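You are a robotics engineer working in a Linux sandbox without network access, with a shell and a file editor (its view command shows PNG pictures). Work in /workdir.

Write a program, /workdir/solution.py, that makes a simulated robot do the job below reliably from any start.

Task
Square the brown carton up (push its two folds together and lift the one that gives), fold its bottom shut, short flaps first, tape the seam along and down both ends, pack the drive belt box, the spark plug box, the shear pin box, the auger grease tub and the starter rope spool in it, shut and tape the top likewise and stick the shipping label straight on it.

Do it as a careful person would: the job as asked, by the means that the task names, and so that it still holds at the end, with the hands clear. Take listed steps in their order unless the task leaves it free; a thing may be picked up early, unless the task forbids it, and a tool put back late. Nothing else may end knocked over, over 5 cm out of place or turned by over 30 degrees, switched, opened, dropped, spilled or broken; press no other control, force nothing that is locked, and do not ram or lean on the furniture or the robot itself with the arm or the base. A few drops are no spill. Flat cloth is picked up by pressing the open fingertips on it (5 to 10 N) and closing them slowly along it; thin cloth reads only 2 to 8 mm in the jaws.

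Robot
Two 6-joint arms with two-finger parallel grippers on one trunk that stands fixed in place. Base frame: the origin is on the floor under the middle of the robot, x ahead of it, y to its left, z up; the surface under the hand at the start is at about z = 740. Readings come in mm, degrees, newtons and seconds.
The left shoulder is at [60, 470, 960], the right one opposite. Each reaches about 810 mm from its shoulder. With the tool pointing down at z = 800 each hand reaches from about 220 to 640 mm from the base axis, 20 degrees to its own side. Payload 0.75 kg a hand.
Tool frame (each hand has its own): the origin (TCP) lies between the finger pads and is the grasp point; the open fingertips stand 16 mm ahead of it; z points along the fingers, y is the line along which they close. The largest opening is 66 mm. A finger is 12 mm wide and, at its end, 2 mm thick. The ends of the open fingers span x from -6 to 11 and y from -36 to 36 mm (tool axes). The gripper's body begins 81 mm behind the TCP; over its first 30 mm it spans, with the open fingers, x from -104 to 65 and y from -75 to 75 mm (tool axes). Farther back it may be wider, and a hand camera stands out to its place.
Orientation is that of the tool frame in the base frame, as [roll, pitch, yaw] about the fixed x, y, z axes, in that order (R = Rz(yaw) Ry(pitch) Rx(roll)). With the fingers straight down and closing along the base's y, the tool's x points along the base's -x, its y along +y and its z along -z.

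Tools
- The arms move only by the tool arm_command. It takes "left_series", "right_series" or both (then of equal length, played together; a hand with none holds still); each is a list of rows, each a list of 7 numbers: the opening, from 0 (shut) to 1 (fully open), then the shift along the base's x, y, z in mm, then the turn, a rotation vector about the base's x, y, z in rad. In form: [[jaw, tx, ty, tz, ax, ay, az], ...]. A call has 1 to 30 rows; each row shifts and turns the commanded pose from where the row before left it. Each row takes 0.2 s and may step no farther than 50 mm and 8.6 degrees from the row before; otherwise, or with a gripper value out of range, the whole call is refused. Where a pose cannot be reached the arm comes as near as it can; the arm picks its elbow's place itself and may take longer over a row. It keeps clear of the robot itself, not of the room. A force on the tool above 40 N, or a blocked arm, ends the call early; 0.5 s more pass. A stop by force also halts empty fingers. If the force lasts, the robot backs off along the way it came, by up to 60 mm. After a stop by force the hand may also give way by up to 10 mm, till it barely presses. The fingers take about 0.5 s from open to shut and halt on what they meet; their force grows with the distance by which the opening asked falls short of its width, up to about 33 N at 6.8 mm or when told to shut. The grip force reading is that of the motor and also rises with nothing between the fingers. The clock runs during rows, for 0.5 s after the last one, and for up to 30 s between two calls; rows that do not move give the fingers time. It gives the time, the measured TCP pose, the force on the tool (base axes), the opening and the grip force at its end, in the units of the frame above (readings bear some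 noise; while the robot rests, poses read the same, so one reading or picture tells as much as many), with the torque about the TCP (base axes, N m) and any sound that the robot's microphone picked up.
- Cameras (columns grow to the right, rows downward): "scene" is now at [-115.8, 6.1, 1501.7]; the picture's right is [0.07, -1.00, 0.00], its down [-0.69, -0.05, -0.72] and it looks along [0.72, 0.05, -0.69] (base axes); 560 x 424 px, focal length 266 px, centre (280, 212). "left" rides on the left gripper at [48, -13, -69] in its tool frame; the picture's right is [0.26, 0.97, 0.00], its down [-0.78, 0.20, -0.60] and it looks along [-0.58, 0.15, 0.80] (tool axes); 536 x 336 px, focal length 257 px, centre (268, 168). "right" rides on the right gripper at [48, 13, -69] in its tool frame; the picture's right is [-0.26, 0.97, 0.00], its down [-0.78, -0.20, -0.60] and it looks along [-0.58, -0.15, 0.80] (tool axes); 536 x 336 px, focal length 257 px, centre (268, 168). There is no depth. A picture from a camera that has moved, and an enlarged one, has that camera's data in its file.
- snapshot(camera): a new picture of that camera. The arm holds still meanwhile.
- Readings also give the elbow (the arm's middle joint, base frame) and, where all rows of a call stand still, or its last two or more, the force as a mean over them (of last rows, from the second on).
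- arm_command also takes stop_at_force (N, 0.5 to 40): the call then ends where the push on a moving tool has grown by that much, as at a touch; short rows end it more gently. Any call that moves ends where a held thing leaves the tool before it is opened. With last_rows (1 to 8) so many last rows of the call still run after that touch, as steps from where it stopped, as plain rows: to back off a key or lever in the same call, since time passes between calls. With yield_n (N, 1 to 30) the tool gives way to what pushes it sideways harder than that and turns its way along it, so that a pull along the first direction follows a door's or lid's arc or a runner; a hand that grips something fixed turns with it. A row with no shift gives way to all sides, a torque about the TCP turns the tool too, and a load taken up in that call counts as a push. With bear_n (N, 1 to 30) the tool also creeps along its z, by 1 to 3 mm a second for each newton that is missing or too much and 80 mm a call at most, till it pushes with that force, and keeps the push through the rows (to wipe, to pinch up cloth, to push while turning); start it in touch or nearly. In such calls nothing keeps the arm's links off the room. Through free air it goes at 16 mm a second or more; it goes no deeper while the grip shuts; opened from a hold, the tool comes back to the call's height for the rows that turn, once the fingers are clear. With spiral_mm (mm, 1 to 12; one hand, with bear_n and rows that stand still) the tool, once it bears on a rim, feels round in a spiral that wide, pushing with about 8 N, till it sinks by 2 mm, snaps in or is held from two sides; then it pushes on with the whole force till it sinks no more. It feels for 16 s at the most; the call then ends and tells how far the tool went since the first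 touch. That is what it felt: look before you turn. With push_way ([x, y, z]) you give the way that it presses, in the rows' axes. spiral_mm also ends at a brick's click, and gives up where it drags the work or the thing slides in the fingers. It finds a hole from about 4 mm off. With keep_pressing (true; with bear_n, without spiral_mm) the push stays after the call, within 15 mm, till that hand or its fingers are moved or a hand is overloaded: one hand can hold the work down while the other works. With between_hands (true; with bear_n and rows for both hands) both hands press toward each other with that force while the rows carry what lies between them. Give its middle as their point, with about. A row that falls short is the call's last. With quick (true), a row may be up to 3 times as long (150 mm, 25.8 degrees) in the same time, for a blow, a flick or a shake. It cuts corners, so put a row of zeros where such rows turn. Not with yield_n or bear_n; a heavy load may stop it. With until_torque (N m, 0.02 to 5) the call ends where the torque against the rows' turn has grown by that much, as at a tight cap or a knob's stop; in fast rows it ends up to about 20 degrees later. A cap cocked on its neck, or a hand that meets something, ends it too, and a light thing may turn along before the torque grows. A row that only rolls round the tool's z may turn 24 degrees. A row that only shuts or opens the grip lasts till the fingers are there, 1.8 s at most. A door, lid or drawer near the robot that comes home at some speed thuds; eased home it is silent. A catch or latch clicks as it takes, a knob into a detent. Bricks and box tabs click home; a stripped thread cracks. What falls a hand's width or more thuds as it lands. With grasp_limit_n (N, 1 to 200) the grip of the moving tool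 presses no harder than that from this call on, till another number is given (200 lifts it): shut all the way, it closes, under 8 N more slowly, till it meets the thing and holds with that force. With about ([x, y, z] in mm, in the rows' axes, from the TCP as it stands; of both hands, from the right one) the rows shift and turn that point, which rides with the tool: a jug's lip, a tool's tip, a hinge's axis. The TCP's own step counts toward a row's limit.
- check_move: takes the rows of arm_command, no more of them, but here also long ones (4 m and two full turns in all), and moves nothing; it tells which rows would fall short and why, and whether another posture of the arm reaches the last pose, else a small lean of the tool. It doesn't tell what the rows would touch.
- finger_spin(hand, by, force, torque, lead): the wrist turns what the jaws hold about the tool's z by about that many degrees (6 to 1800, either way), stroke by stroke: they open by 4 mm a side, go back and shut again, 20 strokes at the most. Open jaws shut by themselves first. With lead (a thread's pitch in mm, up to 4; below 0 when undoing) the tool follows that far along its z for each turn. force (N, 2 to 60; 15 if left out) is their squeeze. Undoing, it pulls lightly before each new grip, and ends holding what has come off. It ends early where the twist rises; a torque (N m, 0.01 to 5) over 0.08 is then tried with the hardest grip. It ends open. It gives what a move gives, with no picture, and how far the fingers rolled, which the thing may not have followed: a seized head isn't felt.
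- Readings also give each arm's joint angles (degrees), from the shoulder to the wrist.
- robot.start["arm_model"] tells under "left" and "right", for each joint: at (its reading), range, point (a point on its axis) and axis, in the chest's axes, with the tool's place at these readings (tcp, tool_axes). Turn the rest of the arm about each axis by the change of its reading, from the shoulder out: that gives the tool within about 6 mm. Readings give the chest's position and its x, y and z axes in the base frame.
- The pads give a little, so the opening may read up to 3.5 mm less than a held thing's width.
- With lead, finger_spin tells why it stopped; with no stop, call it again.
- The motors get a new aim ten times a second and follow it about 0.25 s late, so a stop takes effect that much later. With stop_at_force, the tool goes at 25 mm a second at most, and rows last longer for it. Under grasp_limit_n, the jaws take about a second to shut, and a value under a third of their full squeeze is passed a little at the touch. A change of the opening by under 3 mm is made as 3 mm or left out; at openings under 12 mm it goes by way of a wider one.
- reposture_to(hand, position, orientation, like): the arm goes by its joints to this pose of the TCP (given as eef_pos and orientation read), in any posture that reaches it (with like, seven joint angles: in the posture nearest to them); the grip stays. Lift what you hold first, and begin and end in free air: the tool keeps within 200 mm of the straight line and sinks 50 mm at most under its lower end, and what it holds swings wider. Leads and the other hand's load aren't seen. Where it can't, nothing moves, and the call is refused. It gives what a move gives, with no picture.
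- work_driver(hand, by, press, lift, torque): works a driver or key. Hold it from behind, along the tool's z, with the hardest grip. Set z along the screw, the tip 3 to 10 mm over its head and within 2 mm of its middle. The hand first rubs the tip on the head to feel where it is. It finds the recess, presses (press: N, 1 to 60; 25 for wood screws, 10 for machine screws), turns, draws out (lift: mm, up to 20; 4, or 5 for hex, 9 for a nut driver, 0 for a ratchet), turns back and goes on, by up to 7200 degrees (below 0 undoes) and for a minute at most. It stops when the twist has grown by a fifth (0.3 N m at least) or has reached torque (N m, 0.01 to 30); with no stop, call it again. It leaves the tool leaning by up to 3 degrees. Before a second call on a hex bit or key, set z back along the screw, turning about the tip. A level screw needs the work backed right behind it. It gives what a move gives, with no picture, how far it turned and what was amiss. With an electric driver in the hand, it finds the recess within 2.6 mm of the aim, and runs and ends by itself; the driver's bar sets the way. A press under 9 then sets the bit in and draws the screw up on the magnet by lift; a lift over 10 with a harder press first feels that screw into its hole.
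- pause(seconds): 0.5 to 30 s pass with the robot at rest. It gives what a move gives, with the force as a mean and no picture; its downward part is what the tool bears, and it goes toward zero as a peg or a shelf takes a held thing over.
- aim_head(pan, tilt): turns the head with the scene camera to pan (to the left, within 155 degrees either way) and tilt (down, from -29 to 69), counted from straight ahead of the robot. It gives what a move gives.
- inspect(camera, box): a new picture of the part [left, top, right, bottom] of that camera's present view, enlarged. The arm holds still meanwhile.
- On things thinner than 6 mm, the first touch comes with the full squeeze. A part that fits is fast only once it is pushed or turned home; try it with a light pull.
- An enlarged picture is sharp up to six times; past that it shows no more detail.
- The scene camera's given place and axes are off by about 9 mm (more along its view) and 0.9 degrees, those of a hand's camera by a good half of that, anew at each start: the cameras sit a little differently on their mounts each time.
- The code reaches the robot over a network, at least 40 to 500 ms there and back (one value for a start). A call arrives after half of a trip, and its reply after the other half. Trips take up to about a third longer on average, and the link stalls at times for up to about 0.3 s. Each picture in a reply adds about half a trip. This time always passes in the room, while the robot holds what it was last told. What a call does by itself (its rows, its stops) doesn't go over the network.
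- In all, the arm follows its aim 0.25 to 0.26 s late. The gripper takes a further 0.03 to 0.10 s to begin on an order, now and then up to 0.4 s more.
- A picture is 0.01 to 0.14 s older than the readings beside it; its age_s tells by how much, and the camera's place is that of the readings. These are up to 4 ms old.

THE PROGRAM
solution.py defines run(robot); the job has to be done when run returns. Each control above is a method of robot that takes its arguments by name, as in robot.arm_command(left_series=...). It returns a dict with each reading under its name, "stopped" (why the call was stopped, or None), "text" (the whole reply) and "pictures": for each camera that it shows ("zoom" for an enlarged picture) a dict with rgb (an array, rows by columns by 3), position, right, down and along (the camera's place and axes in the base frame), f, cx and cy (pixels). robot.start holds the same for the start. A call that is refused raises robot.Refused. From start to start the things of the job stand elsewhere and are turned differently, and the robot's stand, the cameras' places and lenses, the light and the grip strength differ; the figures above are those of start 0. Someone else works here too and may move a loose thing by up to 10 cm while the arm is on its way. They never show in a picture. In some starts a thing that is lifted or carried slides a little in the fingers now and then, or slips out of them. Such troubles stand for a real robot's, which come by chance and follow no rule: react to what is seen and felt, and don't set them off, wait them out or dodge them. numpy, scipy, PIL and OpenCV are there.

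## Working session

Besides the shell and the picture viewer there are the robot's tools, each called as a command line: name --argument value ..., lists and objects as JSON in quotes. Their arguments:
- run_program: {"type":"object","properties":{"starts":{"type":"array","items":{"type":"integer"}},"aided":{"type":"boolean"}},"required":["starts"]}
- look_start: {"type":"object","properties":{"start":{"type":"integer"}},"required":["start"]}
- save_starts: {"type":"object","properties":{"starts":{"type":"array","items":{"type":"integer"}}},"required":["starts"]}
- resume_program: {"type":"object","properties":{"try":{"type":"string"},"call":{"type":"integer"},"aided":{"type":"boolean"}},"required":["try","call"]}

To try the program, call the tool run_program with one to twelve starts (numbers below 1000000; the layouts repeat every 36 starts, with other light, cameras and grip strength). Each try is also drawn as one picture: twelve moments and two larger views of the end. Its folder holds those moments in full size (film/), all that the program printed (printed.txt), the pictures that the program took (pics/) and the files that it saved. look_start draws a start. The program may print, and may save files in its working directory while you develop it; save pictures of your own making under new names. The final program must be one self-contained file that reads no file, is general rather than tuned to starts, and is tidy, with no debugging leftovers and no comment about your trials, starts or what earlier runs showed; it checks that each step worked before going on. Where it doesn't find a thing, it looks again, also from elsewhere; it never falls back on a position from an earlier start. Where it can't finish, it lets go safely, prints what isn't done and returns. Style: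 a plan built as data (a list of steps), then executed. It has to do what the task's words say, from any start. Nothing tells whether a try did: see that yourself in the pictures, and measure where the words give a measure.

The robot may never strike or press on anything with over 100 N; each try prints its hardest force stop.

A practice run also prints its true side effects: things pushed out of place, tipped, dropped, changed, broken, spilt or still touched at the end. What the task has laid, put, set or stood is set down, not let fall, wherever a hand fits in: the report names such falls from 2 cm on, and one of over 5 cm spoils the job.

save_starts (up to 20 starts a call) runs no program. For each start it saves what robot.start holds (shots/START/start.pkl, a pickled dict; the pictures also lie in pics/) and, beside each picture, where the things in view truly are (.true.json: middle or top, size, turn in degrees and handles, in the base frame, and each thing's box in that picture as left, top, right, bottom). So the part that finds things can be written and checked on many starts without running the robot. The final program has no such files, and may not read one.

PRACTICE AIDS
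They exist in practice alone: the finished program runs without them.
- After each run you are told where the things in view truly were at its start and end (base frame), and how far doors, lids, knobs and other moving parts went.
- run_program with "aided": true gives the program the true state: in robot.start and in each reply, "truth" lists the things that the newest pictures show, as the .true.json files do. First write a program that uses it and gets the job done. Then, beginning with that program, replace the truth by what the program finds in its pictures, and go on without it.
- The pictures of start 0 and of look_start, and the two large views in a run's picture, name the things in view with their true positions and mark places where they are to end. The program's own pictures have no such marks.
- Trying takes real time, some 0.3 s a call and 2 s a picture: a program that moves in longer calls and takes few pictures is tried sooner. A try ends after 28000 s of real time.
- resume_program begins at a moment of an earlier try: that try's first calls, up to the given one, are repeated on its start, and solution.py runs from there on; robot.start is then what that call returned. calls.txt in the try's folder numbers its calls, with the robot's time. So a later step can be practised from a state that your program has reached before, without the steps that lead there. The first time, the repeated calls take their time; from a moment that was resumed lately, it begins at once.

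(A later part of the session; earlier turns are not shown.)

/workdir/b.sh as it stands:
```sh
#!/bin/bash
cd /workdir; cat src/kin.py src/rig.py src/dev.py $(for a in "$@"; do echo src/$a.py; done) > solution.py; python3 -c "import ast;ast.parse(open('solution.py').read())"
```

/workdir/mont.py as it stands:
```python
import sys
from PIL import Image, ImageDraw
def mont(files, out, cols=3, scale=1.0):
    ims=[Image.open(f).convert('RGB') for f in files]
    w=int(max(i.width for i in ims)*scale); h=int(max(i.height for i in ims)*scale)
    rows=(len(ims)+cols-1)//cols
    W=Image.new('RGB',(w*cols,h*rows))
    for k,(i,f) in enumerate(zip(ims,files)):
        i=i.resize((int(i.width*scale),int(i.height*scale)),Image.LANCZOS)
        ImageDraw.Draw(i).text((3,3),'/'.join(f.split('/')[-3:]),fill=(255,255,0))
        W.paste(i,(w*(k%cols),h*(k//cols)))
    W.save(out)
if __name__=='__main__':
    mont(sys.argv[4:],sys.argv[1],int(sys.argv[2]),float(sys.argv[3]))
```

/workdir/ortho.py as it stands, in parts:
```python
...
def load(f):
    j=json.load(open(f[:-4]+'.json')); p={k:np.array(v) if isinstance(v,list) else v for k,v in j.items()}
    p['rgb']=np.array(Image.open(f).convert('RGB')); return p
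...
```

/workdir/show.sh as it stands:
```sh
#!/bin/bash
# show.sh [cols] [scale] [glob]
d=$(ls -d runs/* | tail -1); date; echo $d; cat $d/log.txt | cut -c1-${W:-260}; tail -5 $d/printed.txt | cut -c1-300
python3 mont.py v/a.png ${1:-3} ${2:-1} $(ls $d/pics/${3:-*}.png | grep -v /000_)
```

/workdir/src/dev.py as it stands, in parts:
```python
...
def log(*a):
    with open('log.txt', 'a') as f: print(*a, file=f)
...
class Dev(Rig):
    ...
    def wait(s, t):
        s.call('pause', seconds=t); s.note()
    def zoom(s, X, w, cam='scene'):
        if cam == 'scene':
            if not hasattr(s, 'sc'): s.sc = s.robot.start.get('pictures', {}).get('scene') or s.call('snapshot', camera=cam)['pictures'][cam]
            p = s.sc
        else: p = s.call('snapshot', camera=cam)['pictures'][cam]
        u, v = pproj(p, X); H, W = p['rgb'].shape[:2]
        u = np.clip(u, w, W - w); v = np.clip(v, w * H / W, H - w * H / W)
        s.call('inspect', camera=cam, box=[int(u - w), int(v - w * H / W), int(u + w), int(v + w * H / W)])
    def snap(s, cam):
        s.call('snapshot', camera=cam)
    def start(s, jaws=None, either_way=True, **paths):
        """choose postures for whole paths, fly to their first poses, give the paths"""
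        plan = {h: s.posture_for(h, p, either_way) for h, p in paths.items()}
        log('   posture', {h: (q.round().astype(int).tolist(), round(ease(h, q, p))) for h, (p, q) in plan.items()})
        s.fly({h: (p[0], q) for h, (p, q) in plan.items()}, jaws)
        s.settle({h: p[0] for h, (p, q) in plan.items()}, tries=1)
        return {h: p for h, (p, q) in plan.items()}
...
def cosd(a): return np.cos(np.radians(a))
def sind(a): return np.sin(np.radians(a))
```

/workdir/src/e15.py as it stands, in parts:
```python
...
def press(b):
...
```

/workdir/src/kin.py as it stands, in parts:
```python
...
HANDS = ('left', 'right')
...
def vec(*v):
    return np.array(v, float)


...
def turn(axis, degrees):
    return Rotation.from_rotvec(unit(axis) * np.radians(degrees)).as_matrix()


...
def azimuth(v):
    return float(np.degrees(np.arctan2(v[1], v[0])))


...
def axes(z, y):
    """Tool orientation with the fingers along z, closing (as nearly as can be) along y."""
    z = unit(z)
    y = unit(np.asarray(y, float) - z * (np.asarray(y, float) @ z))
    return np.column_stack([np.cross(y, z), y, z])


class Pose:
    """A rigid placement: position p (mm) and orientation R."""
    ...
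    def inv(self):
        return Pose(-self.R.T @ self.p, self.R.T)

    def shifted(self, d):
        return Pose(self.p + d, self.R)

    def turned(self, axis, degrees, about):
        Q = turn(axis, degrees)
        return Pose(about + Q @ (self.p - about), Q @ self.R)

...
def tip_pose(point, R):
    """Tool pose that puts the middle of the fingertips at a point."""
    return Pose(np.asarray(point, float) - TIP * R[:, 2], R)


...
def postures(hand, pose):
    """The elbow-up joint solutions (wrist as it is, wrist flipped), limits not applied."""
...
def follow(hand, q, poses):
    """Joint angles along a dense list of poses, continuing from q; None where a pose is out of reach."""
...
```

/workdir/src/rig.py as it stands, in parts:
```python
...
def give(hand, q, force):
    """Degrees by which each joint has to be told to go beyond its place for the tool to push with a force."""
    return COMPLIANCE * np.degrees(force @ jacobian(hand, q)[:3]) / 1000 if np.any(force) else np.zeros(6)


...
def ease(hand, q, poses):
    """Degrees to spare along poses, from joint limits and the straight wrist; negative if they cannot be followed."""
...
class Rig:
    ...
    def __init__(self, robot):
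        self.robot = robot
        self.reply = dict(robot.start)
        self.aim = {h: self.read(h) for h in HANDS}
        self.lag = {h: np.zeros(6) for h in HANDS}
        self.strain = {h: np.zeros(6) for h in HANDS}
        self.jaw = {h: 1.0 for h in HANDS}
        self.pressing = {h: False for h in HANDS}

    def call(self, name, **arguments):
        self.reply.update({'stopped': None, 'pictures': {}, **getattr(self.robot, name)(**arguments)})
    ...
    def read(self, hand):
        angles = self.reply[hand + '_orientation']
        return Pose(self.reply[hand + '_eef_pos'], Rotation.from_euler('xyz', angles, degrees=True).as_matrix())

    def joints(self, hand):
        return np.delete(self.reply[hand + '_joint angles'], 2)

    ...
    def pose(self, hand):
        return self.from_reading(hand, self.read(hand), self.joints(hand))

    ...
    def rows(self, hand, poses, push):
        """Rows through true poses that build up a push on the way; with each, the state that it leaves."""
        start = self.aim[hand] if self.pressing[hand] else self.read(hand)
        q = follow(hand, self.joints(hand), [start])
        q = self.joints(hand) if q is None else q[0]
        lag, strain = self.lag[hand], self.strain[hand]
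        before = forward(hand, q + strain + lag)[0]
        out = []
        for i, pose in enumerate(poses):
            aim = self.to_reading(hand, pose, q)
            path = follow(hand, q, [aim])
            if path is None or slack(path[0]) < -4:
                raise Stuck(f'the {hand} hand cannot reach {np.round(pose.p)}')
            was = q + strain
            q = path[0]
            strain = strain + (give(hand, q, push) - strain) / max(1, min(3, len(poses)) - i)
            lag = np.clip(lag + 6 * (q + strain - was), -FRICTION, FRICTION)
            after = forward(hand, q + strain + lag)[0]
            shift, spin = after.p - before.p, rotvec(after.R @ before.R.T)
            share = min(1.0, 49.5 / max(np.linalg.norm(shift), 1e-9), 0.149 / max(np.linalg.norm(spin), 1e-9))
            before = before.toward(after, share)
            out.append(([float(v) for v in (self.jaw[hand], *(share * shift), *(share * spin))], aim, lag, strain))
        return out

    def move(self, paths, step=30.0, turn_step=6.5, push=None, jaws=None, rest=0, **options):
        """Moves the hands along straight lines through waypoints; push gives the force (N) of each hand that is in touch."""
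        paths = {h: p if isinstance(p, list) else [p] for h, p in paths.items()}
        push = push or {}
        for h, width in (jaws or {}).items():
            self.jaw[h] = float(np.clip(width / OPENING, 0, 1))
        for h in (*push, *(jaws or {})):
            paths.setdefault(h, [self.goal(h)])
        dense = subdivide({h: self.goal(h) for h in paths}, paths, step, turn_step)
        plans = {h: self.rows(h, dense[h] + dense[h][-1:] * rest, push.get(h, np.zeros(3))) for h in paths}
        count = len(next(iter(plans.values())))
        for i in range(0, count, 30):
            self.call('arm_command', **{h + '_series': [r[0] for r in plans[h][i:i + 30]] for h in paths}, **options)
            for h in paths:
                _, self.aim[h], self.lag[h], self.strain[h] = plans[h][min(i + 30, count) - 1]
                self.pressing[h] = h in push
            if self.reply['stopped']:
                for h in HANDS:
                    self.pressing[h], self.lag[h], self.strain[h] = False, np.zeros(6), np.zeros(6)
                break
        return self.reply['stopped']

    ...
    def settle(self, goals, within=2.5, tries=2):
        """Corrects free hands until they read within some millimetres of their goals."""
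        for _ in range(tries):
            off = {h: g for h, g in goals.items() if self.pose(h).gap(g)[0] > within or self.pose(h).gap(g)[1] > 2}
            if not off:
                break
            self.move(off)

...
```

```bash
cd /workdir && ./show.sh 4 0.7
```

```text
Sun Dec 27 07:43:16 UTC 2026
runs/043_start4
#0 t0 start ||  gun 374 -477 769 y1 t0
#1 t1 start
{'name': 'red tape gun', 'centre': [374.0, -477.0, 769.0], 'size': [307.0, 125.0, 58.0], 'yaw': 1.0, 'tilt': 0, 'foot_top_z': [740.0, 798.0], 'handles': [[281.0, -496.0, 769.0]]}
   posture {'right': ([-5, 2, 137, 0, 41, -6], 17)}
#2 t5 above 1 |r 321 -492 837 e -5 3 7 F 4 0 -2 w45
#3 t6 above 1 |r 326 -496 829 e 0 -1 -1 F -4 0 1 w45
#4 t8 above 1 |r 328 -496 759 e 1 -1 -1 F 1 0 2 w45
#5 t8 above 1 |r 325 -493 758 e -1 1 -2 F 3 0 -4 w45
#6 t9 above 1 |r 327 -496 761 e 0 -1 1 F 3 0 -4 w45
#7 t11 grip |r 327 -496 761 e 0 0 0 F 4 0 0 w22 ||  gun 374 -477 769 y2 t0
#8 t13 lift 1 |r 336 -494 822 e -2 1 -3 F 0 -1 -8 w22 ||  gun 386 -479 813 y-3 t18
   gun in tool: centre [-50.4  13.7   8. ] handle [ 39.3   2.1 -19.4] tilt 18 M [-0.14, 0.12, -0.01]
#9 t15 lift 3 |r 372 -494 881 e 1 0 -2 F 0 -1 -9 w22 ||  gun 419 -479 855 y-3 t36
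   gun in tool: centre [-47.2  14.3  25.6] handle [ 29.3   1.9 -29.8] tilt 36 M [-0.09, 0.17, 0.05]
#10 t17 lift 5 |r 423 -493 924 e 1 0 -2 F -5 0 -5 w22 ||  gun 470 -477 899 y-2 t36
   gun in tool: centre [-47.4  14.9  25.2] handle [ 28.6   1.9 -29.2] tilt 36 M [-0.13, 0.17, 0.04]
#11 t19 lift 5 |r 424 -495 983 e 2 -1 -3 F 1 0 -8 w22 ||  gun 471 -479 957 y-3 t37
   gun in tool: centre [-47.2  15.1  25.3] handle [ 28.6   1.8 -29.8] tilt 37 M [-0.06, 0.22, 0.0]
#14 t21 weak |r 424 -495 984 e 0 0 1 F 2 0 -6 w22 ||  gun 472 -479 958 y-3 t36
   gun in tool: centre [-48.2  15.1  25.4] handle [ 28.5   1.8 -28.9] tilt 36 M [-0.04, 0.26, -0.01]
#16 t23 weak |r 424 -495 984 e 0 0 0 F 4 -1 -6 w22
#17 t28 down |r 323 -494 768 e -3 1 8 F 1 0 2 w22 ||  gun 372 -479 773 y-3 t3
   gun in tool: centre [-49.3  14.1  -3.7] handle [44.7  3.5 -9.2] tilt 3 M [-0.18, -0.12, 0.01]
#18 t30 down |r 323 -494 768 e 0 0 0 F 1 0 3 w45 ||  gun 371 -481 769 y-3 t0
#19 t31 down |r 328 -495 850 e 2 0 0 F 0 1 -3 w45
{'name': 'red tape gun', 'centre': [371.0, -481.0, 769.0], 'size': [307.0, 125.0, 58.0], 'yaw': -3.0, 'tilt': 0, 'foot_top_z': [740.0, 798.0], 'handles': [[277.0, -494.0, 769.0]]}
   posture {'right': ([-6, -4, 143, 0, 41, -3], 15)}
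#21 t34 above 1 |r 297 -494 839 e 1 0 3 F 5 0 -2 w45
#22 t35 above 1 |r 294 -495 836 e -1 -1 0 F 0 0 3 w45
#23 t36 above 1 |r 294 -492 766 e -1 2 0 F 1 0 2 w45
#24 t37 above 1 |r 294 -495 765 e -1 -1 -1 F -3 0 2 w45
#25 t38 above 1 |r 297 -494 766 e 2 0 0 F -2 0 -2 w45
#26 t40 grip |r 297 -494 766 e 0 0 0 F 0 1 0 w22 ||  gun 372 -481 769 y-3 t0
#27 t42 lift 1 |r 306 -495 838 e -3 0 -3 F 0 -1 -8 w22 ||  gun 381 -486 815 y-7 t19
   gun in tool: centre [-75.   12.9  21.7] handle [14.7  0.9 -7.3] tilt 19 M [-0.09, 0.21, 0.01]
#28 t45 lift 3 |r 347 -496 904 e 1 1 -2 F 0 -1 -6 w22 ||  gun 413 -487 855 y-7 t39
   gun in tool: centre [-65.7  13.   49.1] handle [  7.    0.8 -10.6] tilt 39 M [-0.05, 0.18, -0.03]
#29 t47 lift 5 |r 406 -500 954 e 1 0 -1 F -5 1 -6 w22 ||  gun 462 -488 890 y-6 t53
   gun in tool: centre [-55.8  14.9  64. ] handle [  1.6  -0.1 -10.9] tilt 53 M [-0.14, 0.17, 0.04]
#30 t49 lift 5 |r 408 -500 1014 e 4 0 -2 F 1 0 -7 w22 ||  gun 463 -489 948 y-7 t54
   gun in tool: centre [-54.8  14.3  65. ] handle [  1.1  -0.  -10.5] tilt 54 M [-0.07, 0.17, 0.01]
#33 t51 weak |r 408 -500 1015 e 0 0 2 F 1 0 -7 w22 ||  gun 398 -481 925 y174 t107
   gun in tool: centre [10.9 18.6 90.2] handle [-14.9  -0.4   1.2] tilt 107 M [-0.13, -0.06, 0.0]
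#35 t53 weak |r 409 -500 1016 e 0 0 1 F 0 0 -8 w22 ||  gun 398 -481 926 y174 t107
#36 t57 down |r 358 -496 921 e 63 -2 155 F 1 0 -2 w22 STOP stopped in row 18 (right hand): the force on the tool passed its limit at 40 N (the readin ||  gun 310 -474 852 y174 t141
   gun in tool: centre [58.9 19.2 60.6] handle [-20.1  -1.3  12.7] tilt 141 M [-0.22, -0.35, 0.02]
#37 t58 down |r 358 -496 921 e 0 0 0 F -2 0 -1 w45 ||  gun 374 -482 767 y171 t176
#38 t60 down |r 295 -495 855 e -1 -1 -1 F 0 1 2 w45
```

View /workdir/v/a.png

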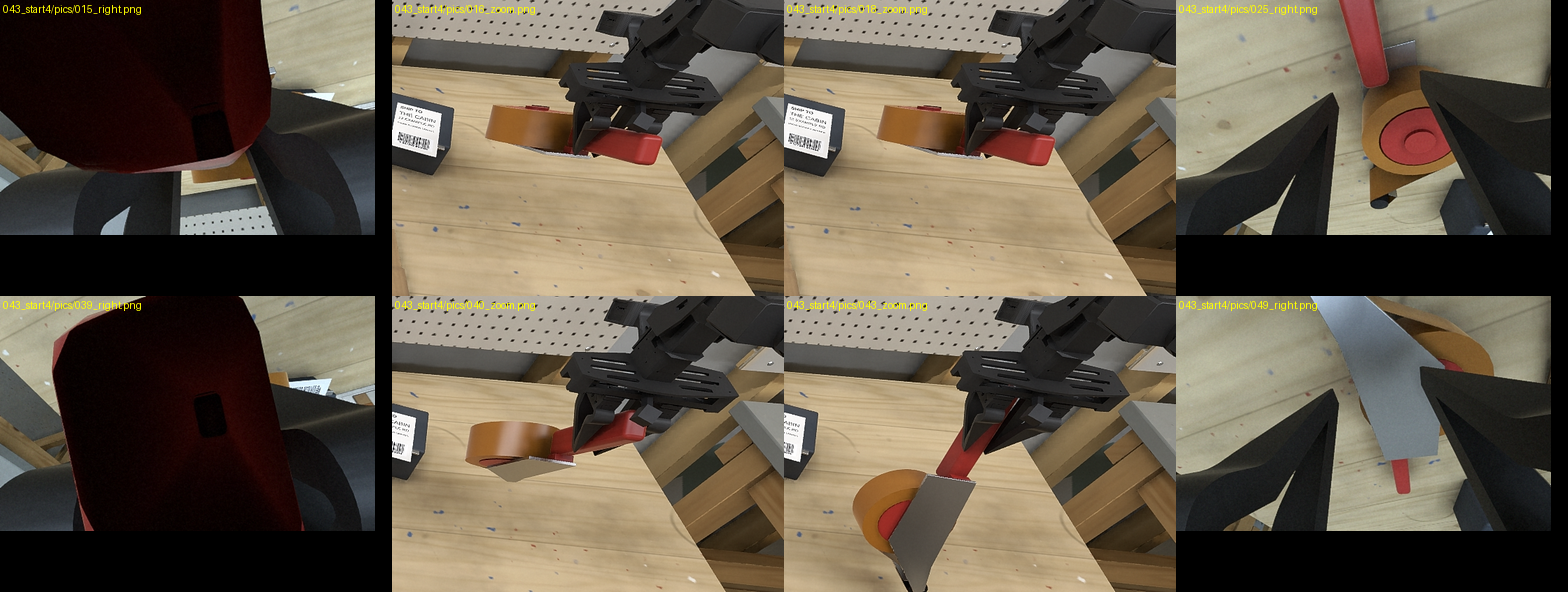

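```bash
cd /workdir && tail -4 runs/041_start22/calls.txt | cut -c1-150; cat > src/e17.py <<'E'
DROOP = 36
HELD = Pose([-194.6, 33.5, -7.3], axes(X * sind(DROOP) - Z * cosd(DROOP), Y))
def gun_lying(g):
    R = turn(Z, g['yaw']); return Pose(vec(*g['centre']) + R @ vec(141.5, -50.5, 0), R)
def use(W, x, z, phi, y=0):
    """tool pose for the roller centre at (x, y, z) in the rim frame; phi < 0 leans the handle ahead"""
    return W @ Pose([x, y, z], np.column_stack([-Z, -X, Y]) @ turn(Z, -phi)) @ HELD
def roller(b, W):
    g = b.T['red tape gun']; c, h = vec(*g['centre']), vec(*g['handles'][0]); P = b.pose('right')
    G = P @ HELD.inv()
    return f"roller read {W.inv() @ G.p} centre err {W.R.T @ (c - G @ vec(-141.5, 50.5, 0))} handle err {W.R.T @ (h - G @ vec(-234.5, 33.1, 0))}"
def take_gun(b):
    b.tag = 'gun look'
    if 'red tape gun' not in b.T and 'MOCK' not in globals():
        b.start(right=[Pose([330, -440, 980], axes(-Z, Y))], either_way=False); b.snap('right')
    G = gun_lying(b.T.get('red tape gun', dict(centre=[374, -416, 769], yaw=10)))
    P = G @ tip_pose(vec(-48 - 141.5, 33.5, 744 - 769), axes(-Z, Y))
    b.tag = 'gun above'
    b.start(jaws={'right': 45}, either_way=False, right=[P.shifted(70 * Z), P])
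    b.move({'right': P}, step=15); b.settle({'right': P}, within=1.5, tries=1)
    b.tag = 'grip'; b.move({}, jaws={'right': 0}, rest=4)
    arc = [P.shifted(G.R[:, 0] * 190 * (1 - cosd(t)) + Z * 190 * sind(t)) for t in (10, 20, 30, 38)]
    b.tag = 'gun lift'; b.move({'right': arc + [arc[-1].shifted(140 * Z)]}, step=20)
def tape_a(b, W):
    L = 113.2 + 12
    b.tag = 'gun over'
    b.move({'right': use(W, -L - 40, 30, 0)}, step=25)
    b.move({'right': use(W, -L - 20, -55, 0)}, step=15); b.settle({'right': use(W, -L - 20, -55, 0)}); log(roller(b, W))
    m = W.R[:, 0]
    b.tag = 'touch'; b.move({'right': use(W, -L, -55, 0)}, step=5, push={'right': 5 * m}, rest=2); log(roller(b, W))
    b.zoom(W @ vec(-L, 0, 0), 70)
    b.tag = 'up'; b.move({'right': use(W, -L, 0, 0)}, step=6, push={'right': 5 * m}); log(roller(b, W))
    for t in (45, 90):
        b.tag = f'corner {t}'; b.move({'right': use(W, -113.2 - 12 * cosd(t), 1.6 + 12 * sind(t), 0)}, step=4, push={'right': 5 * cosd(t) * m - 8 * sind(t) * Z}); log(roller(b, W))
    b.tag = 'along'; b.move({'right': use(W, -20, 13.6, -5)}, step=8, push={'right': -8 * Z}); log(roller(b, W))
    b.zoom(W @ vec(-60, 0, 0), 70); b.snap('left')
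def run(robot):
    b = Dev(robot); b.wait(0.5)
    if 'MOCK' in globals(): press(b)
    W = rim(b); log('rim', W.p, azimuth(W.R[:, 0]))
    take_gun(b); tape_a(b, W)
E
./b.sh e11 e15 e17; python3 mock.py 22; cat /tmp/mock/log.txt | cut -c1-200 | tail -22
```

```text
98 152.7 s arm_command
99 155.3 s arm_command
100 155.4 s inspect
101 155.6 s snapshot
    try: g['run'](r)
         ~~~~~~~~^^^
  File "/workdir/solution.py", line 536, in run
    take_gun(b); tape_a(b, W)
                 ~~~~~~^^^^^^
  File "/workdir/solution.py", line 523, in tape_a
    b.move({'right': use(W, -L - 20, -55, 0)}, step=15); b.settle({'right': use(W, -L - 20, -55, 0)}); log(roller(b, W))
                                                                                                           ~~~~~~^^^^^^
  File "/workdir/solution.py", line 504, in roller
    g = b.T['red tape gun']; c, h = vec(*g['centre']), vec(*g['handles'][0]); P = b.pose('right')
        ~~~^^^^^^^^^^^^^^^^
KeyError: 'red tape gun'

time 26 tags 6
#0 t0 start || 
#1 t0 start
rim [350. -30. 917.] 145.0
#2 t2 press above |r 286 -218 1070 e 0 0 0 F 0 0 0 w66
   posture {'left': ([68, 19, 78, -19, 58, 39], 38)}
#3 t6 press above |l 315 -5 1011 e 0 0 0 F 0 0 0 w66
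#4 t9 press |l 315 -5 934 e 0 0 0 F 0 0 0 w66
rim [350. -30. 917.] 145.0
   posture {'right': ([6, 3, 136, 0, 41, -4], 17)}
#7 t12 gun above |r 330 -441 830 e 0 0 0 F 0 0 0 w45
#8 t13 gun above |r 330 -441 760 e 0 0 0 F 0 0 0 w45
#9 t15 grip |r 330 -441 760 e 0 0 0 F 0 0 0 w0
#10 t19 gun lift |r 369 -434 1017 e 0 0 0 F 0 0 0 w0
#11 t24 gun over |r 517 -138 1142 e 0 0 0 F 0 0 0 w0
#12 t26 gun over |r 501 -127 1057 e 0 0 0 F 0 0 0 w0
```

```bash
cd /workdir && sed -i "s/^def roller(b, W):/def roller(b, W):\n    if 'MOCK' in globals(): return ''/" src/e17.py && ./b.sh e11 e15 e17; python3 mock.py 22
```

```text
along {'r.slack': -2}
time 37 tags 11
```

resume_program --try "041_start22" --call 99 --aided true

```text
start 22: the program crashed; ended at 185 s after 16 calls; force stops 0; side effects: spares back bottom is still touched; spares front bottom is still touched; spares gun is still touched; picture: runs/044_start22/film.png
truly, at the start (base frame, mm): drive belt box middle [562.0, 139.0, 753.0], turned -174.0 degrees; brown carton inside top [325.0, 70.0, 818.0], turned -90.0 degrees; spark plug box middle [374.0, 417.0, 752.0], turned 113.0 degrees; shear pin box middle [587.0, 270.0, 754.0], turned -155.0 degrees; auger grease tub middle [540.0, 34.0, 758.0], turned -16.0 degrees; starter rope spool middle [289.0, 379.0, 755.0], turned -103.0 degrees; shipping label middle [515.0, -275.0, 815.0], turned -90.0 degrees; brown carton back bottom flap middle [281.0, -80.0, 751.0], turned to 0.0 degrees (shut 90.0, open 0.0); brown carton back wall middle [370.0, -80.0, 751.0], turned to 178.0 degrees (shut 90.0, open 0.0); brown carton front bottom flap middle [281.0, 70.0, 742.0], turned to 0.0 degrees (shut 90.0, open 0.0); brown carton left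 bottom flap middle [285.0, 105.0, 748.0], turned to 0.0 degrees (shut 90.0, open 0.0); brown carton back top flap middle [459.0, -80.0, 751.0], turned to 0.0 degrees (shut 90.0, open 0.0); brown carton left wall middle [370.0, 105.0, 748.0], turned to 2.0 degrees (shut 90.0, open 0.0); brown carton front top flap middle [459.0, 70.0, 742.0], turned to 0.0 degrees (shut 90.0, open 0.0); brown carton left top flap middle [455.0, 105.0, 748.0], turned to 0.0 degrees (shut 90.0, open 0.0); label feeder middle [541.0, -275.0, 777.0], turned -90.0 degrees
truly, at the end (base frame, mm): brown carton middle [375.0, 3.0, 866.0], turned 143.0 degrees; spark plug box middle [374.0, 417.0, 752.0], turned 113.0 degrees; starter rope spool middle [289.0, 379.0, 755.0], turned -103.0 degrees; shipping label middle [515.0, -275.0, 815.0], turned -90.0 degrees; brown carton right bottom flap middle [268.0, -15.0, 913.0], turned to 90.2 degrees (shut 90.0, open 0.0); brown carton front bottom flap middle [352.0, -28.0, 917.0], turned to 90.3 degrees (shut 90.0, open 0.0); brown carton back bottom flap middle [304.0, -89.0, 919.0], turned to 87.1 degrees (shut 90.0, open 0.0); red tape gun middle [467.0, -162.0, 1052.0], turned -97.0 degrees; brown carton right wall middle [238.0, 8.0, 866.0], turned to 89.0 degrees (shut 90.0, open 0.0); brown carton back wall middle [281.0, -120.0, 866.0], turned to 91.0 degrees (shut 90.0, open 0.0); brown carton left bottom flap middle [387.0, -102.0, 913.0], turned to 90.1 degrees (shut 90.0, open 0.0); brown carton right top flap middle [238.0, 8.0, 781.0], turned to -0.0 degrees (shut 90.0, open 0.0); brown carton left wall middle [418.0, -125.0, 866.0], turned to 89.0 degrees (shut 90.0, open 0.0); brown carton back top flap middle [282.0, -119.0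, 778.0], turned to 1.6 degrees (shut 90.0, open 0.0); brown carton left top flap middle [418.0, -125.0, 781.0], turned to -0.0 degrees (shut 90.0, open 0.0); label feeder middle [541.0, -275.0, 777.0], turned -90.0 degrees
truly, parts that move: brown carton back bottom flap turns from 90 (shut) to 0 (open) degrees: 0 at the start, -15.8 to 90.3 on the way, 87.1 at the end; brown carton back wall turns from 90 (shut) to 0 (open) degrees: 178 at the start, 89.6 to 178 on the way, 91 at the end; brown carton front bottom flap turns from 90 (shut) to 0 (open) degrees: 0 at the start, -15.6 to 90.3 on the way, 90.3 at the end; brown carton left bottom flap turns from 90 (shut) to 0 (open) degrees: 0 at the start, 0 to 90.1 on the way, 90.1 at the end; brown carton back top flap turns from 90 (shut) to 0 (open) degrees: 0 at the start, 0 to 2.2 on the way, 1.6 at the end; brown carton left wall turns from 90 (shut) to 0 (open) degrees: 2 at the start, 2 to 90.4 on the way, 89 at the end; brown carton front top flap turns from 90 (shut) to 0 (open) degrees: 0 at the start, -1 to 1.2 on the way, 0.2 at the end; brown carton left top flap turns from 90 (shut) to 0 (open) degrees: 0 at the start, 0 to 0 on the way, -0 at the end
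Traceback (most recent call last):
  File "solution.py", line 537, in run
    take_gun(b); tape_a(b, W)
                 ~~~~~~^^^^^^
  File "solution.py", line 531, in tape_a
    b.tag = 'along'; b.move({'right': use(W, -20, 13.6, -5)}, step=8, push={'right': -8 * Z}); log(roller(b, W))
                     ~~~~~~^^^^^^^^^^^^^^^^^^^^^^^^^^^^^^^^^^^^^^^^^^^^^^^^^^^^^^^^^^^^^^^^^^
  File "solution.py", line 347, in move
    r = super().move(paths, **kw)
  File "solution.py", line 270, in move
    plans = {h: self.rows(h, dense[h] + dense[h][-1:] * rest, push.get(h, np.zeros(3))) for h in paths}
                ~~~~~~~~~^^^^^^^^^^^^^^^^^^^^^^^^^^^^^^^^^^^^^^^^^^^^^^^^^^^^^^^^^^^^^^
  File "solution.py", line 249, in rows
    raise Stuck(f'the {hand} hand cannot reach {np.round(pose.p)}')
<run_path>.Stuck: the right hand cannot reach [ 367.  -78. 1127.]
```

```bash
cd /workdir && ./show.sh 3 1
```

```text
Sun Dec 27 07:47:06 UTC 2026
runs/044_start22
#0 t155 start || BBF=87 FBF=90 LBF=90 LW=89 RBF=90 RW=89 car 374 3 866 y143 t90
#1 t156 start
rim [327.2 -57.6 916.5] 143.13010235415598
   posture {'right': ([6, -14, 121, 0, 73, 6], 53)}
#2 t160 gun look |r 328 -441 980 e -2 -1 0 F -4 -1 -2 w0
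   posture {'right': ([6, 3, 136, 0, 41, -4], 17)}
#4 t163 gun above |r 328 -441 831 e -2 0 1 F 1 0 3 w45 || BBF=87 FBF=90 LBF=90 LW=89 RBF=90 RW=89 car 374 3 866 y143 t90 gun 374 -416 769 y10 t0
#5 t164 gun above |r 328 -441 760 e -1 0 0 F 1 -1 2 w45
#6 t166 grip |r 328 -441 760 e -1 0 -1 F 0 0 5 w22
#7 t170 gun lift |r 373 -433 1011 e 3 1 -6 F 1 0 -7 w22 || BBF=87 FBF=90 LBF=90 LW=89 RBF=90 RW=89 car 374 3 866 y143 t90 gun 416 -404 990 y11 t36
#8 t175 gun over |r 496 -170 1132 e 6 1 -10 F -4 -2 -5 w22 || BBF=87 FBF=90 LBF=90 LW=89 RBF=90 RW=89 car 375 3 866 y143 t90 gun 503 -190 1078 y-157 t86
#9 t177 gun over |r 472 -160 1054 e -2 -1 -2 F 6 3 -3 w22 || BBF=87 FBF=90 LBF=90 LW=89 RBF=90 RW=89 car 375 3 866 y143 t90 gun 483 -176 1001 y150 t90
#10 t178 gun over |r 473 -160 1057 e -1 -1 1 F -5 -1 -5 w22 || BBF=87 FBF=90 LBF=90 LW=89 RBF=90 RW=89 car 375 3 866 y143 t90 gun 484 -176 1004 y136 t90
roller read [-144.9    0.7  -53.8] centre err [-1.3 -0.5 -0.3] handle err [-4.5 -0.1  0.7]
#11 t180 touch |r 456 -144 1056 e -2 3 0 F 7 1 -4 w22 || BBF=87 FBF=90 LBF=90 LW=89 RBF=90 RW=89 car 375 3 866 y143 t90 gun 469 -161 1002 y-38 t90
roller read [-126.3   -0.9  -56.2] centre err [-2.  -0.6 -0.9] handle err [-3.6 -0.   0.5]
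#14 t183 up |r 458 -141 1108 e -1 6 -3 F 2 0 -8 w22 || BBF=87 FBF=90 LBF=90 LW=89 RBF=90 RW=89 car 375 3 866 y143 t90 gun 470 -160 1054 y-69 t89
roller read [-125.    -0.9   -3.9] centre err [-2.8  0.2 -1. ] handle err [-2.6  1.5 -0.7]
#15 t184 corner 45 |r 456 -143 1108 e 1 2 -13 F -3 -4 -6 w22 || BBF=87 FBF=90 LBF=90 LW=89 RBF=90 RW=89 car 375 3 866 y143 t90 gun 468 -162 1055 y-97 t88
roller read [-124.3    4.7   -3.3] centre err [-2.7 -0.1 -0.4] handle err [-3.2  1.2 -0.1]
#16 t185 corner 90 |r 456 -142 1106 e 7 -2 -19 F 7 1 -3 w22 || BBF=87 FBF=90 LBF=90 LW=89 RBF=90 RW=89 car 375 3 866 y143 t90 gun 467 -162 1052 y-97 t87
roller read [-124.1    6.2   -5.4] centre err [-3.  -0.1 -1.5] handle err [-2.9  0.7 -1.1]
    plans = {h: self.rows(h, dense[h] + dense[h][-1:] * rest, push.get(h, np.zeros(3))) for h in paths}
                ~~~~~~~~~^^^^^^^^^^^^^^^^^^^^^^^^^^^^^^^^^^^^^^^^^^^^^^^^^^^^^^^^^^^^^^
  File "solution.py", line 249, in rows
    raise Stuck(f'the {hand} hand cannot reach {np.round(pose.p)}')
<run_path>.Stuck: the right hand cannot reach [ 367.  -78. 1127.]
```

View /workdir/v/a.png

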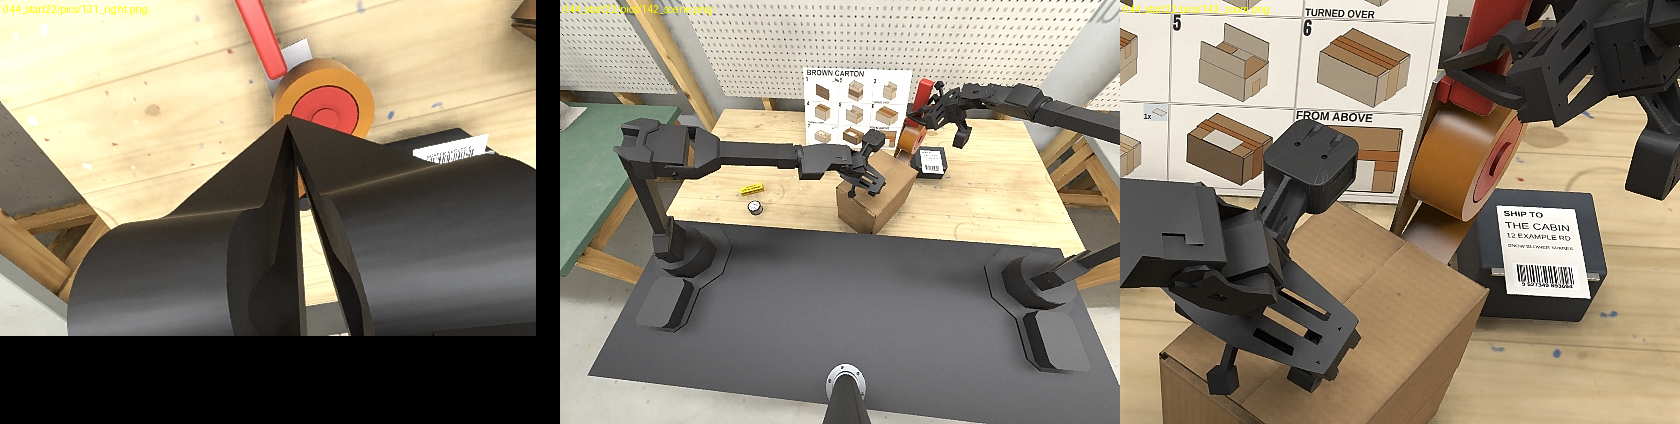

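```bash
cd /workdir && cat > scan_tape.py <<'E'
exec(open('src/kin.py').read()); exec(open('src/rig.py').read()); exec(open('src/dev.py').read()); exec(open('src/e17.py').read())
L=125.2
def path(W,p0=0,p1=-45,pc=-15):
    return [use(W,-L-20,-60,p0),use(W,-L,0,p0),use(W,-113,14,p0),use(W,0,14,(p0+p1)/2),use(W,113,14,p1),use(W,L,0,p1),use(W,L,-60,p1),use(W,L+8,-60,pc)]
def best(P):
    out=[]
    for q in postures('right',P[0]): out.append((ease('right',q,P),q))
    return max(out,key=lambda t:t[0]) if out else (-180,None)
if __name__=='__main__':
  for c in ((350,-30),(330,-100),(400,-100),(330,50)):
    print(c)
    for m in range(0,360,15):
        r=[]
        for z in (917,846):
            for p0 in (0,-25):
                W=Pose([*c,z],turn(Z,m)); r.append(round(best(path(W,p0))[0]))
        if max(r)>-10: print('  ',m,r)
  W=Pose([327,-57,917],turn(Z,143)); P=path(W)
  for q in postures('right',P[0]): print(follow('right',q,P).round())
E
python3 scan_tape.py
```

```text
(350, -30)
   135 [-60, 13, -73, 15]
   150 [-56, 6, -72, -3]
   210 [-180, 23, -180, 22]
   225 [-180, 10, -180, 22]
(330, -100)
   120 [-180, -180, -6, 16]
   135 [-67, 14, -77, 11]
   210 [-180, 20, -180, 10]
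   225 [-180, 27, -180, 19]
   240 [-180, 20, -180, 28]
   255 [-180, -180, -180, 17]
(400, -100)
   120 [-180, -180, -72, 16]
   135 [-60, 9, -76, 3]
   195 [-180, 6, -180, 7]
   210 [-180, 28, -180, 20]
   225 [-180, 9, -180, 22]
(330, 50)
   150 [-47, 14, -61, 6]
   210 [-180, 10, -180, 12]
[[ 30.   4. 103.  42.  28. 127.]
 [ 33.   0.  96.  29.  35. 144.]
 [ 35.  -1.  94.  25.  37. 148.]
 [ 73.   0.  95. -46.  43. 211.]
 [ 99.  26.  70. -66.  72. 217.]
 [100.  28.  69. -66.  73. 219.]
 [100.  31.  76. -70.  69. 228.]
 [ 86.  10.  95. -55.  44. 236.]]
[[  30.    4.  103. -138.  -28.  -53.]
 [  33.    0.   96. -151.  -35.  -36.]
 [  35.   -1.   94. -155.  -37.  -32.]
 [  73.    0.   95. -226.  -43.   31.]
 [  99.   26.   70. -246.  -72.   37.]
 [ 100.   28.   69. -246.  -73.   39.]
 [ 100.   31.   76. -250.  -69.   48.]
 [  86.   10.   95. -235.  -44.   56.]]
```

```bash
cd /workdir && cat > scan2.py <<'E'
exec(open('scan_tape.py').read().split("if __name__")[0])
def path(W,pm,p1=-45,pc=-15):
    return [use(W,-L-20,-60,0),use(W,-L,0,0),use(W,-113,14,0),use(W,-50,14,pm),use(W,30,14,pm),use(W,113,14,p1),use(W,L,0,p1),use(W,L,-60,p1),use(W,L+8,-60,pc)]
for flip in (0,1):
  print('flip',flip)
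  for c in ((350,-30),(330,-100),(400,-100),(420,-30),(300,-30),(330,50),(400,50)):
    o=''
    for m in range(90,200,10):
        r=[]
        for z in (917,846):
            W=Pose([*c,z],turn(Z,m))
            r.append(max(round(best([p.turned(p.R[:,2],180*flip,p.p) for p in path(W,pm)])[0]) for pm in (0,-20,-40)))
        o+=f' {m}:{max(-99,min(r))}'
    print(c,o)
E
python3 scan2.py
```

```text
flip 0
(350, -30)  90:-99 100:-99 110:-99 120:-99 130:-99 140:-73 150:-72 160:-76 170:-63 180:-67 190:-99
(330, -100)  90:-99 100:-99 110:-99 120:-99 130:-74 140:-79 150:-82 160:-85 170:-67 180:-67 190:-68
(400, -100)  90:-99 100:-99 110:-99 120:-99 130:-77 140:-76 150:-79 160:-64 170:-67 180:-99 190:-99
(420, -30)  90:-99 100:-99 110:-99 120:-99 130:-99 140:-64 150:-67 160:-75 170:-99 180:-99 190:-99
(300, -30)  90:-99 100:-99 110:-99 120:-99 130:-99 140:-74 150:-77 160:-78 170:-82 180:-66 190:-73
(330, 50)  90:-99 100:-99 110:-99 120:-99 130:-99 140:-99 150:-61 160:-63 170:-71 180:-99 190:-99
(400, 50)  90:-99 100:-99 110:-99 120:-99 130:-99 140:-99 150:-54 160:-60 170:-99 180:-99 190:-99
flip 1
(350, -30)  90:-99 100:-99 110:-99 120:-99 130:-99 140:9 150:12 160:9 170:-3 180:-16 190:-99
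(330, -100)  90:-99 100:-99 110:-99 120:-99 130:3 140:10 150:9 160:6 170:-3 180:-18 190:-41
(400, -100)  90:-99 100:-99 110:-99 120:-99 130:8 140:11 150:9 160:-1 170:-14 180:-99 190:-99
(420, -30)  90:-99 100:-99 110:-99 120:-99 130:-99 140:15 150:13 160:2 170:-99 180:-99 190:-99
(300, -30)  90:-99 100:-99 110:-99 120:-99 130:-99 140:4 150:11 160:9 170:4 180:-9 190:-6
(330, 50)  90:-99 100:-99 110:-99 120:-99 130:-99 140:-99 150:14 160:14 170:4 180:-99 190:-99
(400, 50)  90:-99 100:-99 110:-99 120:-99 130:-99 140:-99 150:19 160:-2 170:-99 180:-99 190:-99
```

```bash
cd /workdir && python3 - <<'E'
import re
s=open('src/rig.py').read()
s=s.replace("""        self.pressing = {h: False for h in HANDS}
""","""        self.pressing = {h: False for h in HANDS}
        self.load = {h: 0.0 for h in HANDS}
""")
s=s.replace("give(hand, q, push) - strain","give(hand, q, push + self.load[hand] * Z) - strain")
s=s.replace("self.pressing[h], self.lag[h], self.strain[h] = False, np.zeros(6), np.zeros(6)","self.pressing[h], self.lag[h], self.strain[h] = False, np.zeros(6), np.zeros(6)")
open('src/rig.py','w').write(s)
E
cat > src/e17.py <<'E'
DROOP = 38; GRIP_A = -55
HELD = Pose([GRIP_A - 146.6, 33.5, -7.3], axes(X * sind(DROOP) - Z * cosd(DROOP), -Y))
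def gun_lying(g):
    R = turn(Z, g['yaw']); return Pose(vec(*g['centre']) + R @ vec(141.5, -50.5, 0), R)
def use(W, x, z, phi, y=0):
    """tool pose for the roller centre at (x, y, z) in the rim frame; phi < 0 leans the handle ahead"""
    return W @ Pose([x, y, z], np.column_stack([-Z, -X, Y]) @ turn(Z, -phi)) @ HELD
def inhand(b):
    if 'MOCK' in globals(): return
    g = b.T['red tape gun']; P = b.pose('right').inv()
    log('   gun in tool: centre', P @ vec(*g['centre']), 'handle', P @ vec(*g['handles'][0]), 'tilt', g['tilt'])
def roller(b, W):
    if 'MOCK' in globals(): return ''
    g = b.T['red tape gun']; c, h = vec(*g['centre']), vec(*g['handles'][0]); P = b.pose('right')
    G = P @ HELD.inv()
    return f"   roller read {W.inv() @ G.p} centre err {W.R.T @ (c - G @ vec(-141.5, 50.5, 0))} handle err {W.R.T @ (h - G @ vec(-234.5, 33.1, 0))} q {b.joints('right').round()}"
def take_gun(b):
    b.tag = 'gun look'
    if 'red tape gun' not in b.T and 'MOCK' not in globals():
        b.start(right=[Pose([330, -440, 980], axes(-Z, Y))], either_way=False); b.snap('right')
    G = gun_lying(b.T.get('red tape gun', dict(centre=[374, -416, 769], yaw=10)))
    P = G @ tip_pose(vec(GRIP_A - 141.5, 33.5, 745 - 769), axes(-Z, -Y))
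    q5 = postures('right', P)[0][5]
    off = max(0, abs(q5) - 167) * np.sign(q5)
    P = P.turned(Z, off, P.p); log('q5', q5, off, postures('right', P)[0])
    b.tag = 'gun above'
    b.start(jaws={'right': 50}, either_way=False, right=[P.shifted(70 * Z), P])
    b.move({'right': P}, step=15); b.settle({'right': P}, within=1.5, tries=1)
    b.tag = 'grip'; b.move({}, jaws={'right': 0}, rest=4)
    b.load['right'] = 4.5
    arc = [P.shifted(P.R[:, 0] * 190 * (1 - cosd(t)) + Z * 190 * sind(t)) for t in (10, 20, 30, 40)]
    b.tag = 'gun lift'; b.move({'right': arc + [arc[-1].shifted(160 * Z)]}, step=20); inhand(b); b.snap('right')
def tape_a(b, W):
    L = 113.2 + 12
    b.tag = 'gun over'
    b.start(either_way=False, right=[use(W, -L - 50, 50, 0), use(W, -L, -60, 0), use(W, 0, 14, -10)]); inhand(b)
    b.move({'right': use(W, -L - 20, -60, 0)}, step=15); b.settle({'right': use(W, -L - 20, -60, 0)}); log(roller(b, W))
    m = W.R[:, 0]
    b.tag = 'touch'; b.move({'right': use(W, -L, -60, 0)}, step=5, push={'right': 6 * m}, rest=2); log(roller(b, W))
    b.zoom(W @ vec(-L, 0, 0), 70)
    b.tag = 'up'; b.move({'right': use(W, -L, 0, 0)}, step=6, push={'right': 6 * m}); log(roller(b, W))
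    b.tag = 'corner'; b.move({'right': use(W, -L + 4, 15, 0)}, step=4, push={'right': 4 * m}); log(roller(b, W))
    b.tag = 'corner2'; b.move({'right': use(W, -105, 14, 0)}, step=4, push={'right': 2 * m}); log(roller(b, W))
    b.tag = 'along'; b.move({'right': use(W, -20, 13.6, -5)}, step=8, push={'right': -8 * Z + 2 * m}); log(roller(b, W))
    b.zoom(W @ vec(-60, 0, 0), 70); b.snap('left')
def run(robot):
    b = Dev(robot); b.wait(0.5)
    if 'MOCK' in globals(): press(b)
    W = rim(b); log('rim', W.p, azimuth(W.R[:, 0]))
    take_gun(b); tape_a(b, W)
E
./b.sh e11 e15 e17; python3 mock.py 22; grep -E "q5|posture" /tmp/mock/log.txt
```

```text
gun above {'r.slack': 8}
grip {'r.slack': 8}
gun lift {'r.slack': 6}
gun over {'r.slack': 12}
time 45 tags 11
   posture {'left': ([68, 19, 78, -19, 58, 39], 38)}
q5 176.0188749458813 9.018874945881294 [  6.   15.6 139.5   0.   24.9 167. ]
   posture {'right': ([6, 2, 138, 0, 41, 167], 8)}
   posture {'right': ([28, 14, 66, 26, 55, -33], 23)}
```

resume_program --try "041_start22" --call 99 --aided true

```text
start 22: the program ran to its end; ended at 199 s after 25 calls; force stops 0; side effects: spares front bottom is still touched; spares gun is still touched; picture: runs/045_start22/film.png
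truly, at the start (base frame, mm): drive belt box middle [562.0, 139.0, 753.0], turned -174.0 degrees; brown carton inside top [325.0, 70.0, 818.0], turned -90.0 degrees; spark plug box middle [374.0, 417.0, 752.0], turned 113.0 degrees; shear pin box middle [587.0, 270.0, 754.0], turned -155.0 degrees; auger grease tub middle [540.0, 34.0, 758.0], turned -16.0 degrees; starter rope spool middle [289.0, 379.0, 755.0], turned -103.0 degrees; shipping label middle [515.0, -275.0, 815.0], turned -90.0 degrees; brown carton back bottom flap middle [281.0, -80.0, 751.0], turned to 0.0 degrees (shut 90.0, open 0.0); brown carton back wall middle [370.0, -80.0, 751.0], turned to 178.0 degrees (shut 90.0, open 0.0); brown carton front bottom flap middle [281.0, 70.0, 742.0], turned to 0.0 degrees (shut 90.0, open 0.0); brown carton left bottom flap middle [285.0, 105.0, 748.0], turned to 0.0 degrees (shut 90.0, open 0.0); brown carton back top flap middle [459.0, -80.0, 751.0], turned to 0.0 degrees (shut 90.0, open 0.0); brown carton left wall middle [370.0, 105.0, 748.0], turned to 2.0 degrees (shut 90.0, open 0.0); brown carton front top flap middle [459.0, 70.0, 742.0], turned to 0.0 degrees (shut 90.0, open 0.0); brown carton left top flap middle [455.0, 105.0, 748.0], turned to 0.0 degrees (shut 90.0, open 0.0); label feeder middle [541.0, -275.0, 777.0], turned -90.0 degrees
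truly, at the end (base frame, mm): brown carton middle [375.0, 3.0, 866.0], turned 143.0 degrees; drive belt box middle [562.0, 139.0, 753.0], turned -174.0 degrees; brown carton inside top [329.0, -59.0, 911.0], turned 143.0 degrees; spark plug box middle [374.0, 417.0, 752.0], turned 113.0 degrees; starter rope spool middle [289.0, 379.0, 755.0], turned -103.0 degrees; shipping label middle [515.0, -275.0, 815.0], turned -90.0 degrees; brown carton right bottom flap middle [269.0, -15.0, 913.0], turned to 90.2 degrees (shut 90.0, open 0.0); brown carton front bottom flap middle [352.0, -28.0, 917.0], turned to 90.3 degrees (shut 90.0, open 0.0); brown carton back bottom flap middle [304.0, -89.0, 917.0], turned to 90.3 degrees (shut 90.0, open 0.0); red tape gun middle [368.0, -102.0, 1075.0], turned -45.0 degrees; brown carton right wall middle [238.0, 8.0, 866.0], turned to 89.0 degrees (shut 90.0, open 0.0); brown carton back wall middle [281.0, -119.0, 866.0], turned to 91.0 degrees (shut 90.0, open 0.0); brown carton left bottom flap middle [388.0, -102.0, 913.0], turned to 90.1 degrees (shut 90.0, open 0.0); brown carton right top flap middle [238.0, 8.0, 781.0], turned to -0.0 degrees (shut 90.0, open 0.0); brown carton left wall middle [418.0, -125.0, 866.0], turned to 89.0 degrees (shut 90.0, open 0.0); brown carton back top flap middle [282.0, -119.0, 778.0], turned to 1.4 degrees (shut 90.0, open 0.0)
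truly, parts that move: brown carton back bottom flap turns from 90 (shut) to 0 (open) degrees: 0 at the start, 0 to 90.3 on the way, 90.3 at the end; brown carton back wall turns from 90 (shut) to 0 (open) degrees: 178 at the start, 90.8 to 178 on the way, 91 at the end; brown carton front bottom flap turns from 90 (shut) to 0 (open) degrees: 0 at the start, 0 to 90.3 on the way, 90.3 at the end; brown carton left bottom flap turns from 90 (shut) to 0 (open) degrees: 0 at the start, 0 to 90.1 on the way, 90.1 at the end; brown carton back top flap turns from 90 (shut) to 0 (open) degrees: 0 at the start, 0 to 1.4 on the way, 1.4 at the end; brown carton left wall turns from 90 (shut) to 0 (open) degrees: 2 at the start, 2 to 89.2 on the way, 89 at the end; brown carton front top flap turns from 90 (shut) to 0 (open) degrees: 0 at the start, 0 to 0 on the way, 0 at the end; brown carton left top flap turns from 90 (shut) to 0 (open) degrees: 0 at the start, 0 to 0 on the way, 0 at the end
```

```bash
cd /workdir && ./show.sh 3 1 | sed 's/BBF.*car/car/'
```

```text
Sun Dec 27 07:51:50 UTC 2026
runs/045_start22
#0 t155 start || car 374 3 866 y143 t90
#1 t156 start
rim [327.2 -57.6 916.5] 143.13010235415598
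   posture {'right': ([6, -14, 121, 0, 73, 6], 53)}
#2 t160 gun look |r 328 -441 980 e -2 -1 0 F -4 -1 -2 w0
q5 176.0188749458813 9.018874945881294 [  6.   15.6 139.5   0.   24.9 167. ]
   posture {'right': ([6, 2, 138, 0, 41, 167], 8)}
#4 t165 gun above |r 321 -442 832 e -1 1 1 F 0 -1 2 w50 || car 374 3 866 y143 t90 gun 374 -416 769 y10 t0
#5 t166 gun above |r 323 -443 832 e 1 -1 1 F 4 0 -2 w50
#6 t168 gun above |r 320 -443 761 e -2 0 0 F 1 0 1 w50
#7 t169 gun above |r 323 -442 760 e 0 0 -1 F -4 0 1 w50
#8 t170 grip |r 323 -442 760 e 0 0 0 F -2 -1 0 w23 || car 374 3 866 y143 t90 gun 372 -413 769 y13 t0
#9 t174 gun lift |r 369 -427 1041 e 4 1 -2 F 0 1 -7 w21 || car 374 3 866 y143 t90 gun 408 -388 1016 y25 t44
   gun in tool: centre [ 49.5 -24.   25.1] handle [-15.1   0.3 -40.8] tilt 44
   posture {'right': ([26, 5, 78, 27, 52, -35], 20)}
#12 t183 gun over |r 502 -177 1163 e 3 0 -5 F -5 -2 -7 w20 || car 375 3 866 y143 t90 gun 509 -202 1107 y19 t92
#13 t184 gun over |r 501 -176 1165 e 2 1 -3 F 6 4 -1 w20 || car 375 3 866 y143 t90 gun 511 -199 1109 y27 t94
   gun in tool: centre [ 51.6 -22.3  24.8] handle [-14.   -1.3 -40.5] tilt 94
#14 t186 gun over |r 471 -161 1058 e -4 -2 0 F 1 0 -2 w20 || car 375 3 866 y143 t90 gun 483 -184 1003 y28 t94
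#15 t187 gun over |r 472 -160 1060 e -2 -1 2 F -6 -3 -6 w20 || car 375 3 866 y143 t90 gun 484 -183 1005 y26 t94
#16 t188 gun over |r 476 -159 1059 e 1 0 1 F -4 -1 -4 w20 || car 375 3 866 y143 t90 gun 487 -181 1003 y31 t94
   roller read [-145.7   -1.8  -59. ] centre err [-5.5  3.8  4.1] handle err [-2.6 14.7  3. ] q [ 30.   4. 100.  37.  31. -47.]
#17 t190 touch |r 454 -141 1055 e -4 6 -3 F 6 3 -4 w20 || car 375 3 866 y143 t90 gun 466 -163 999 y30 t94
   roller read [-117.8   -0.9  -62.7] centre err [-5.8  3.5  3.8] handle err [-2.9 15.1  2.8] q [ 34.   3. 102.  34.  29. -43.]
#20 t193 up |r 455 -139 1115 e -4 8 -3 F 2 0 -7 w20 || car 375 3 866 y143 t90 gun 465 -163 1059 y26 t93
   roller read [-117.5   -1.1   -2.7] centre err [-5.3  5.1  3.7] handle err [-2.  14.9  2.7] q [ 34.   1.  92.  25.  40. -32.]
#21 t194 corner |r 454 -138 1130 e -2 7 -3 F 1 0 -8 w20 || car 375 3 866 y143 t90 gun 463 -161 1074 y31 t93
   roller read [-114.1   -1.7   12.6] centre err [-4.9  5.1  3.9] handle err [-2.3 15.2  2.7] q [ 34.   1.  90.  24.  42. -30.]
#22 t196 corner2 |r 443 -131 1132 e 1 4 0 F 5 3 -2 w20 || car 375 3 866 y143 t90 gun 454 -155 1075 y26 t94
   roller read [-103.7   -3.2   13.6] centre err [-5.9  5.5  3.3] handle err [-2.1 15.4  2.3] q [ 36.   0.  91.  21.  40. -27.]
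#23 t199 along |r 359 -71 1133 e -1 3 0 F 4 4 4 w19 || car 375 3 866 y143 t90 gun 369 -102 1075 y-46 t89 heard: rip, rip
   roller read [-18.2  -1.2  13.1] centre err [-4.3 11.9 -0.1] handle err [-4.7 13.5  0.9] q [55. -3. 95. -8. 37.  3.]
```

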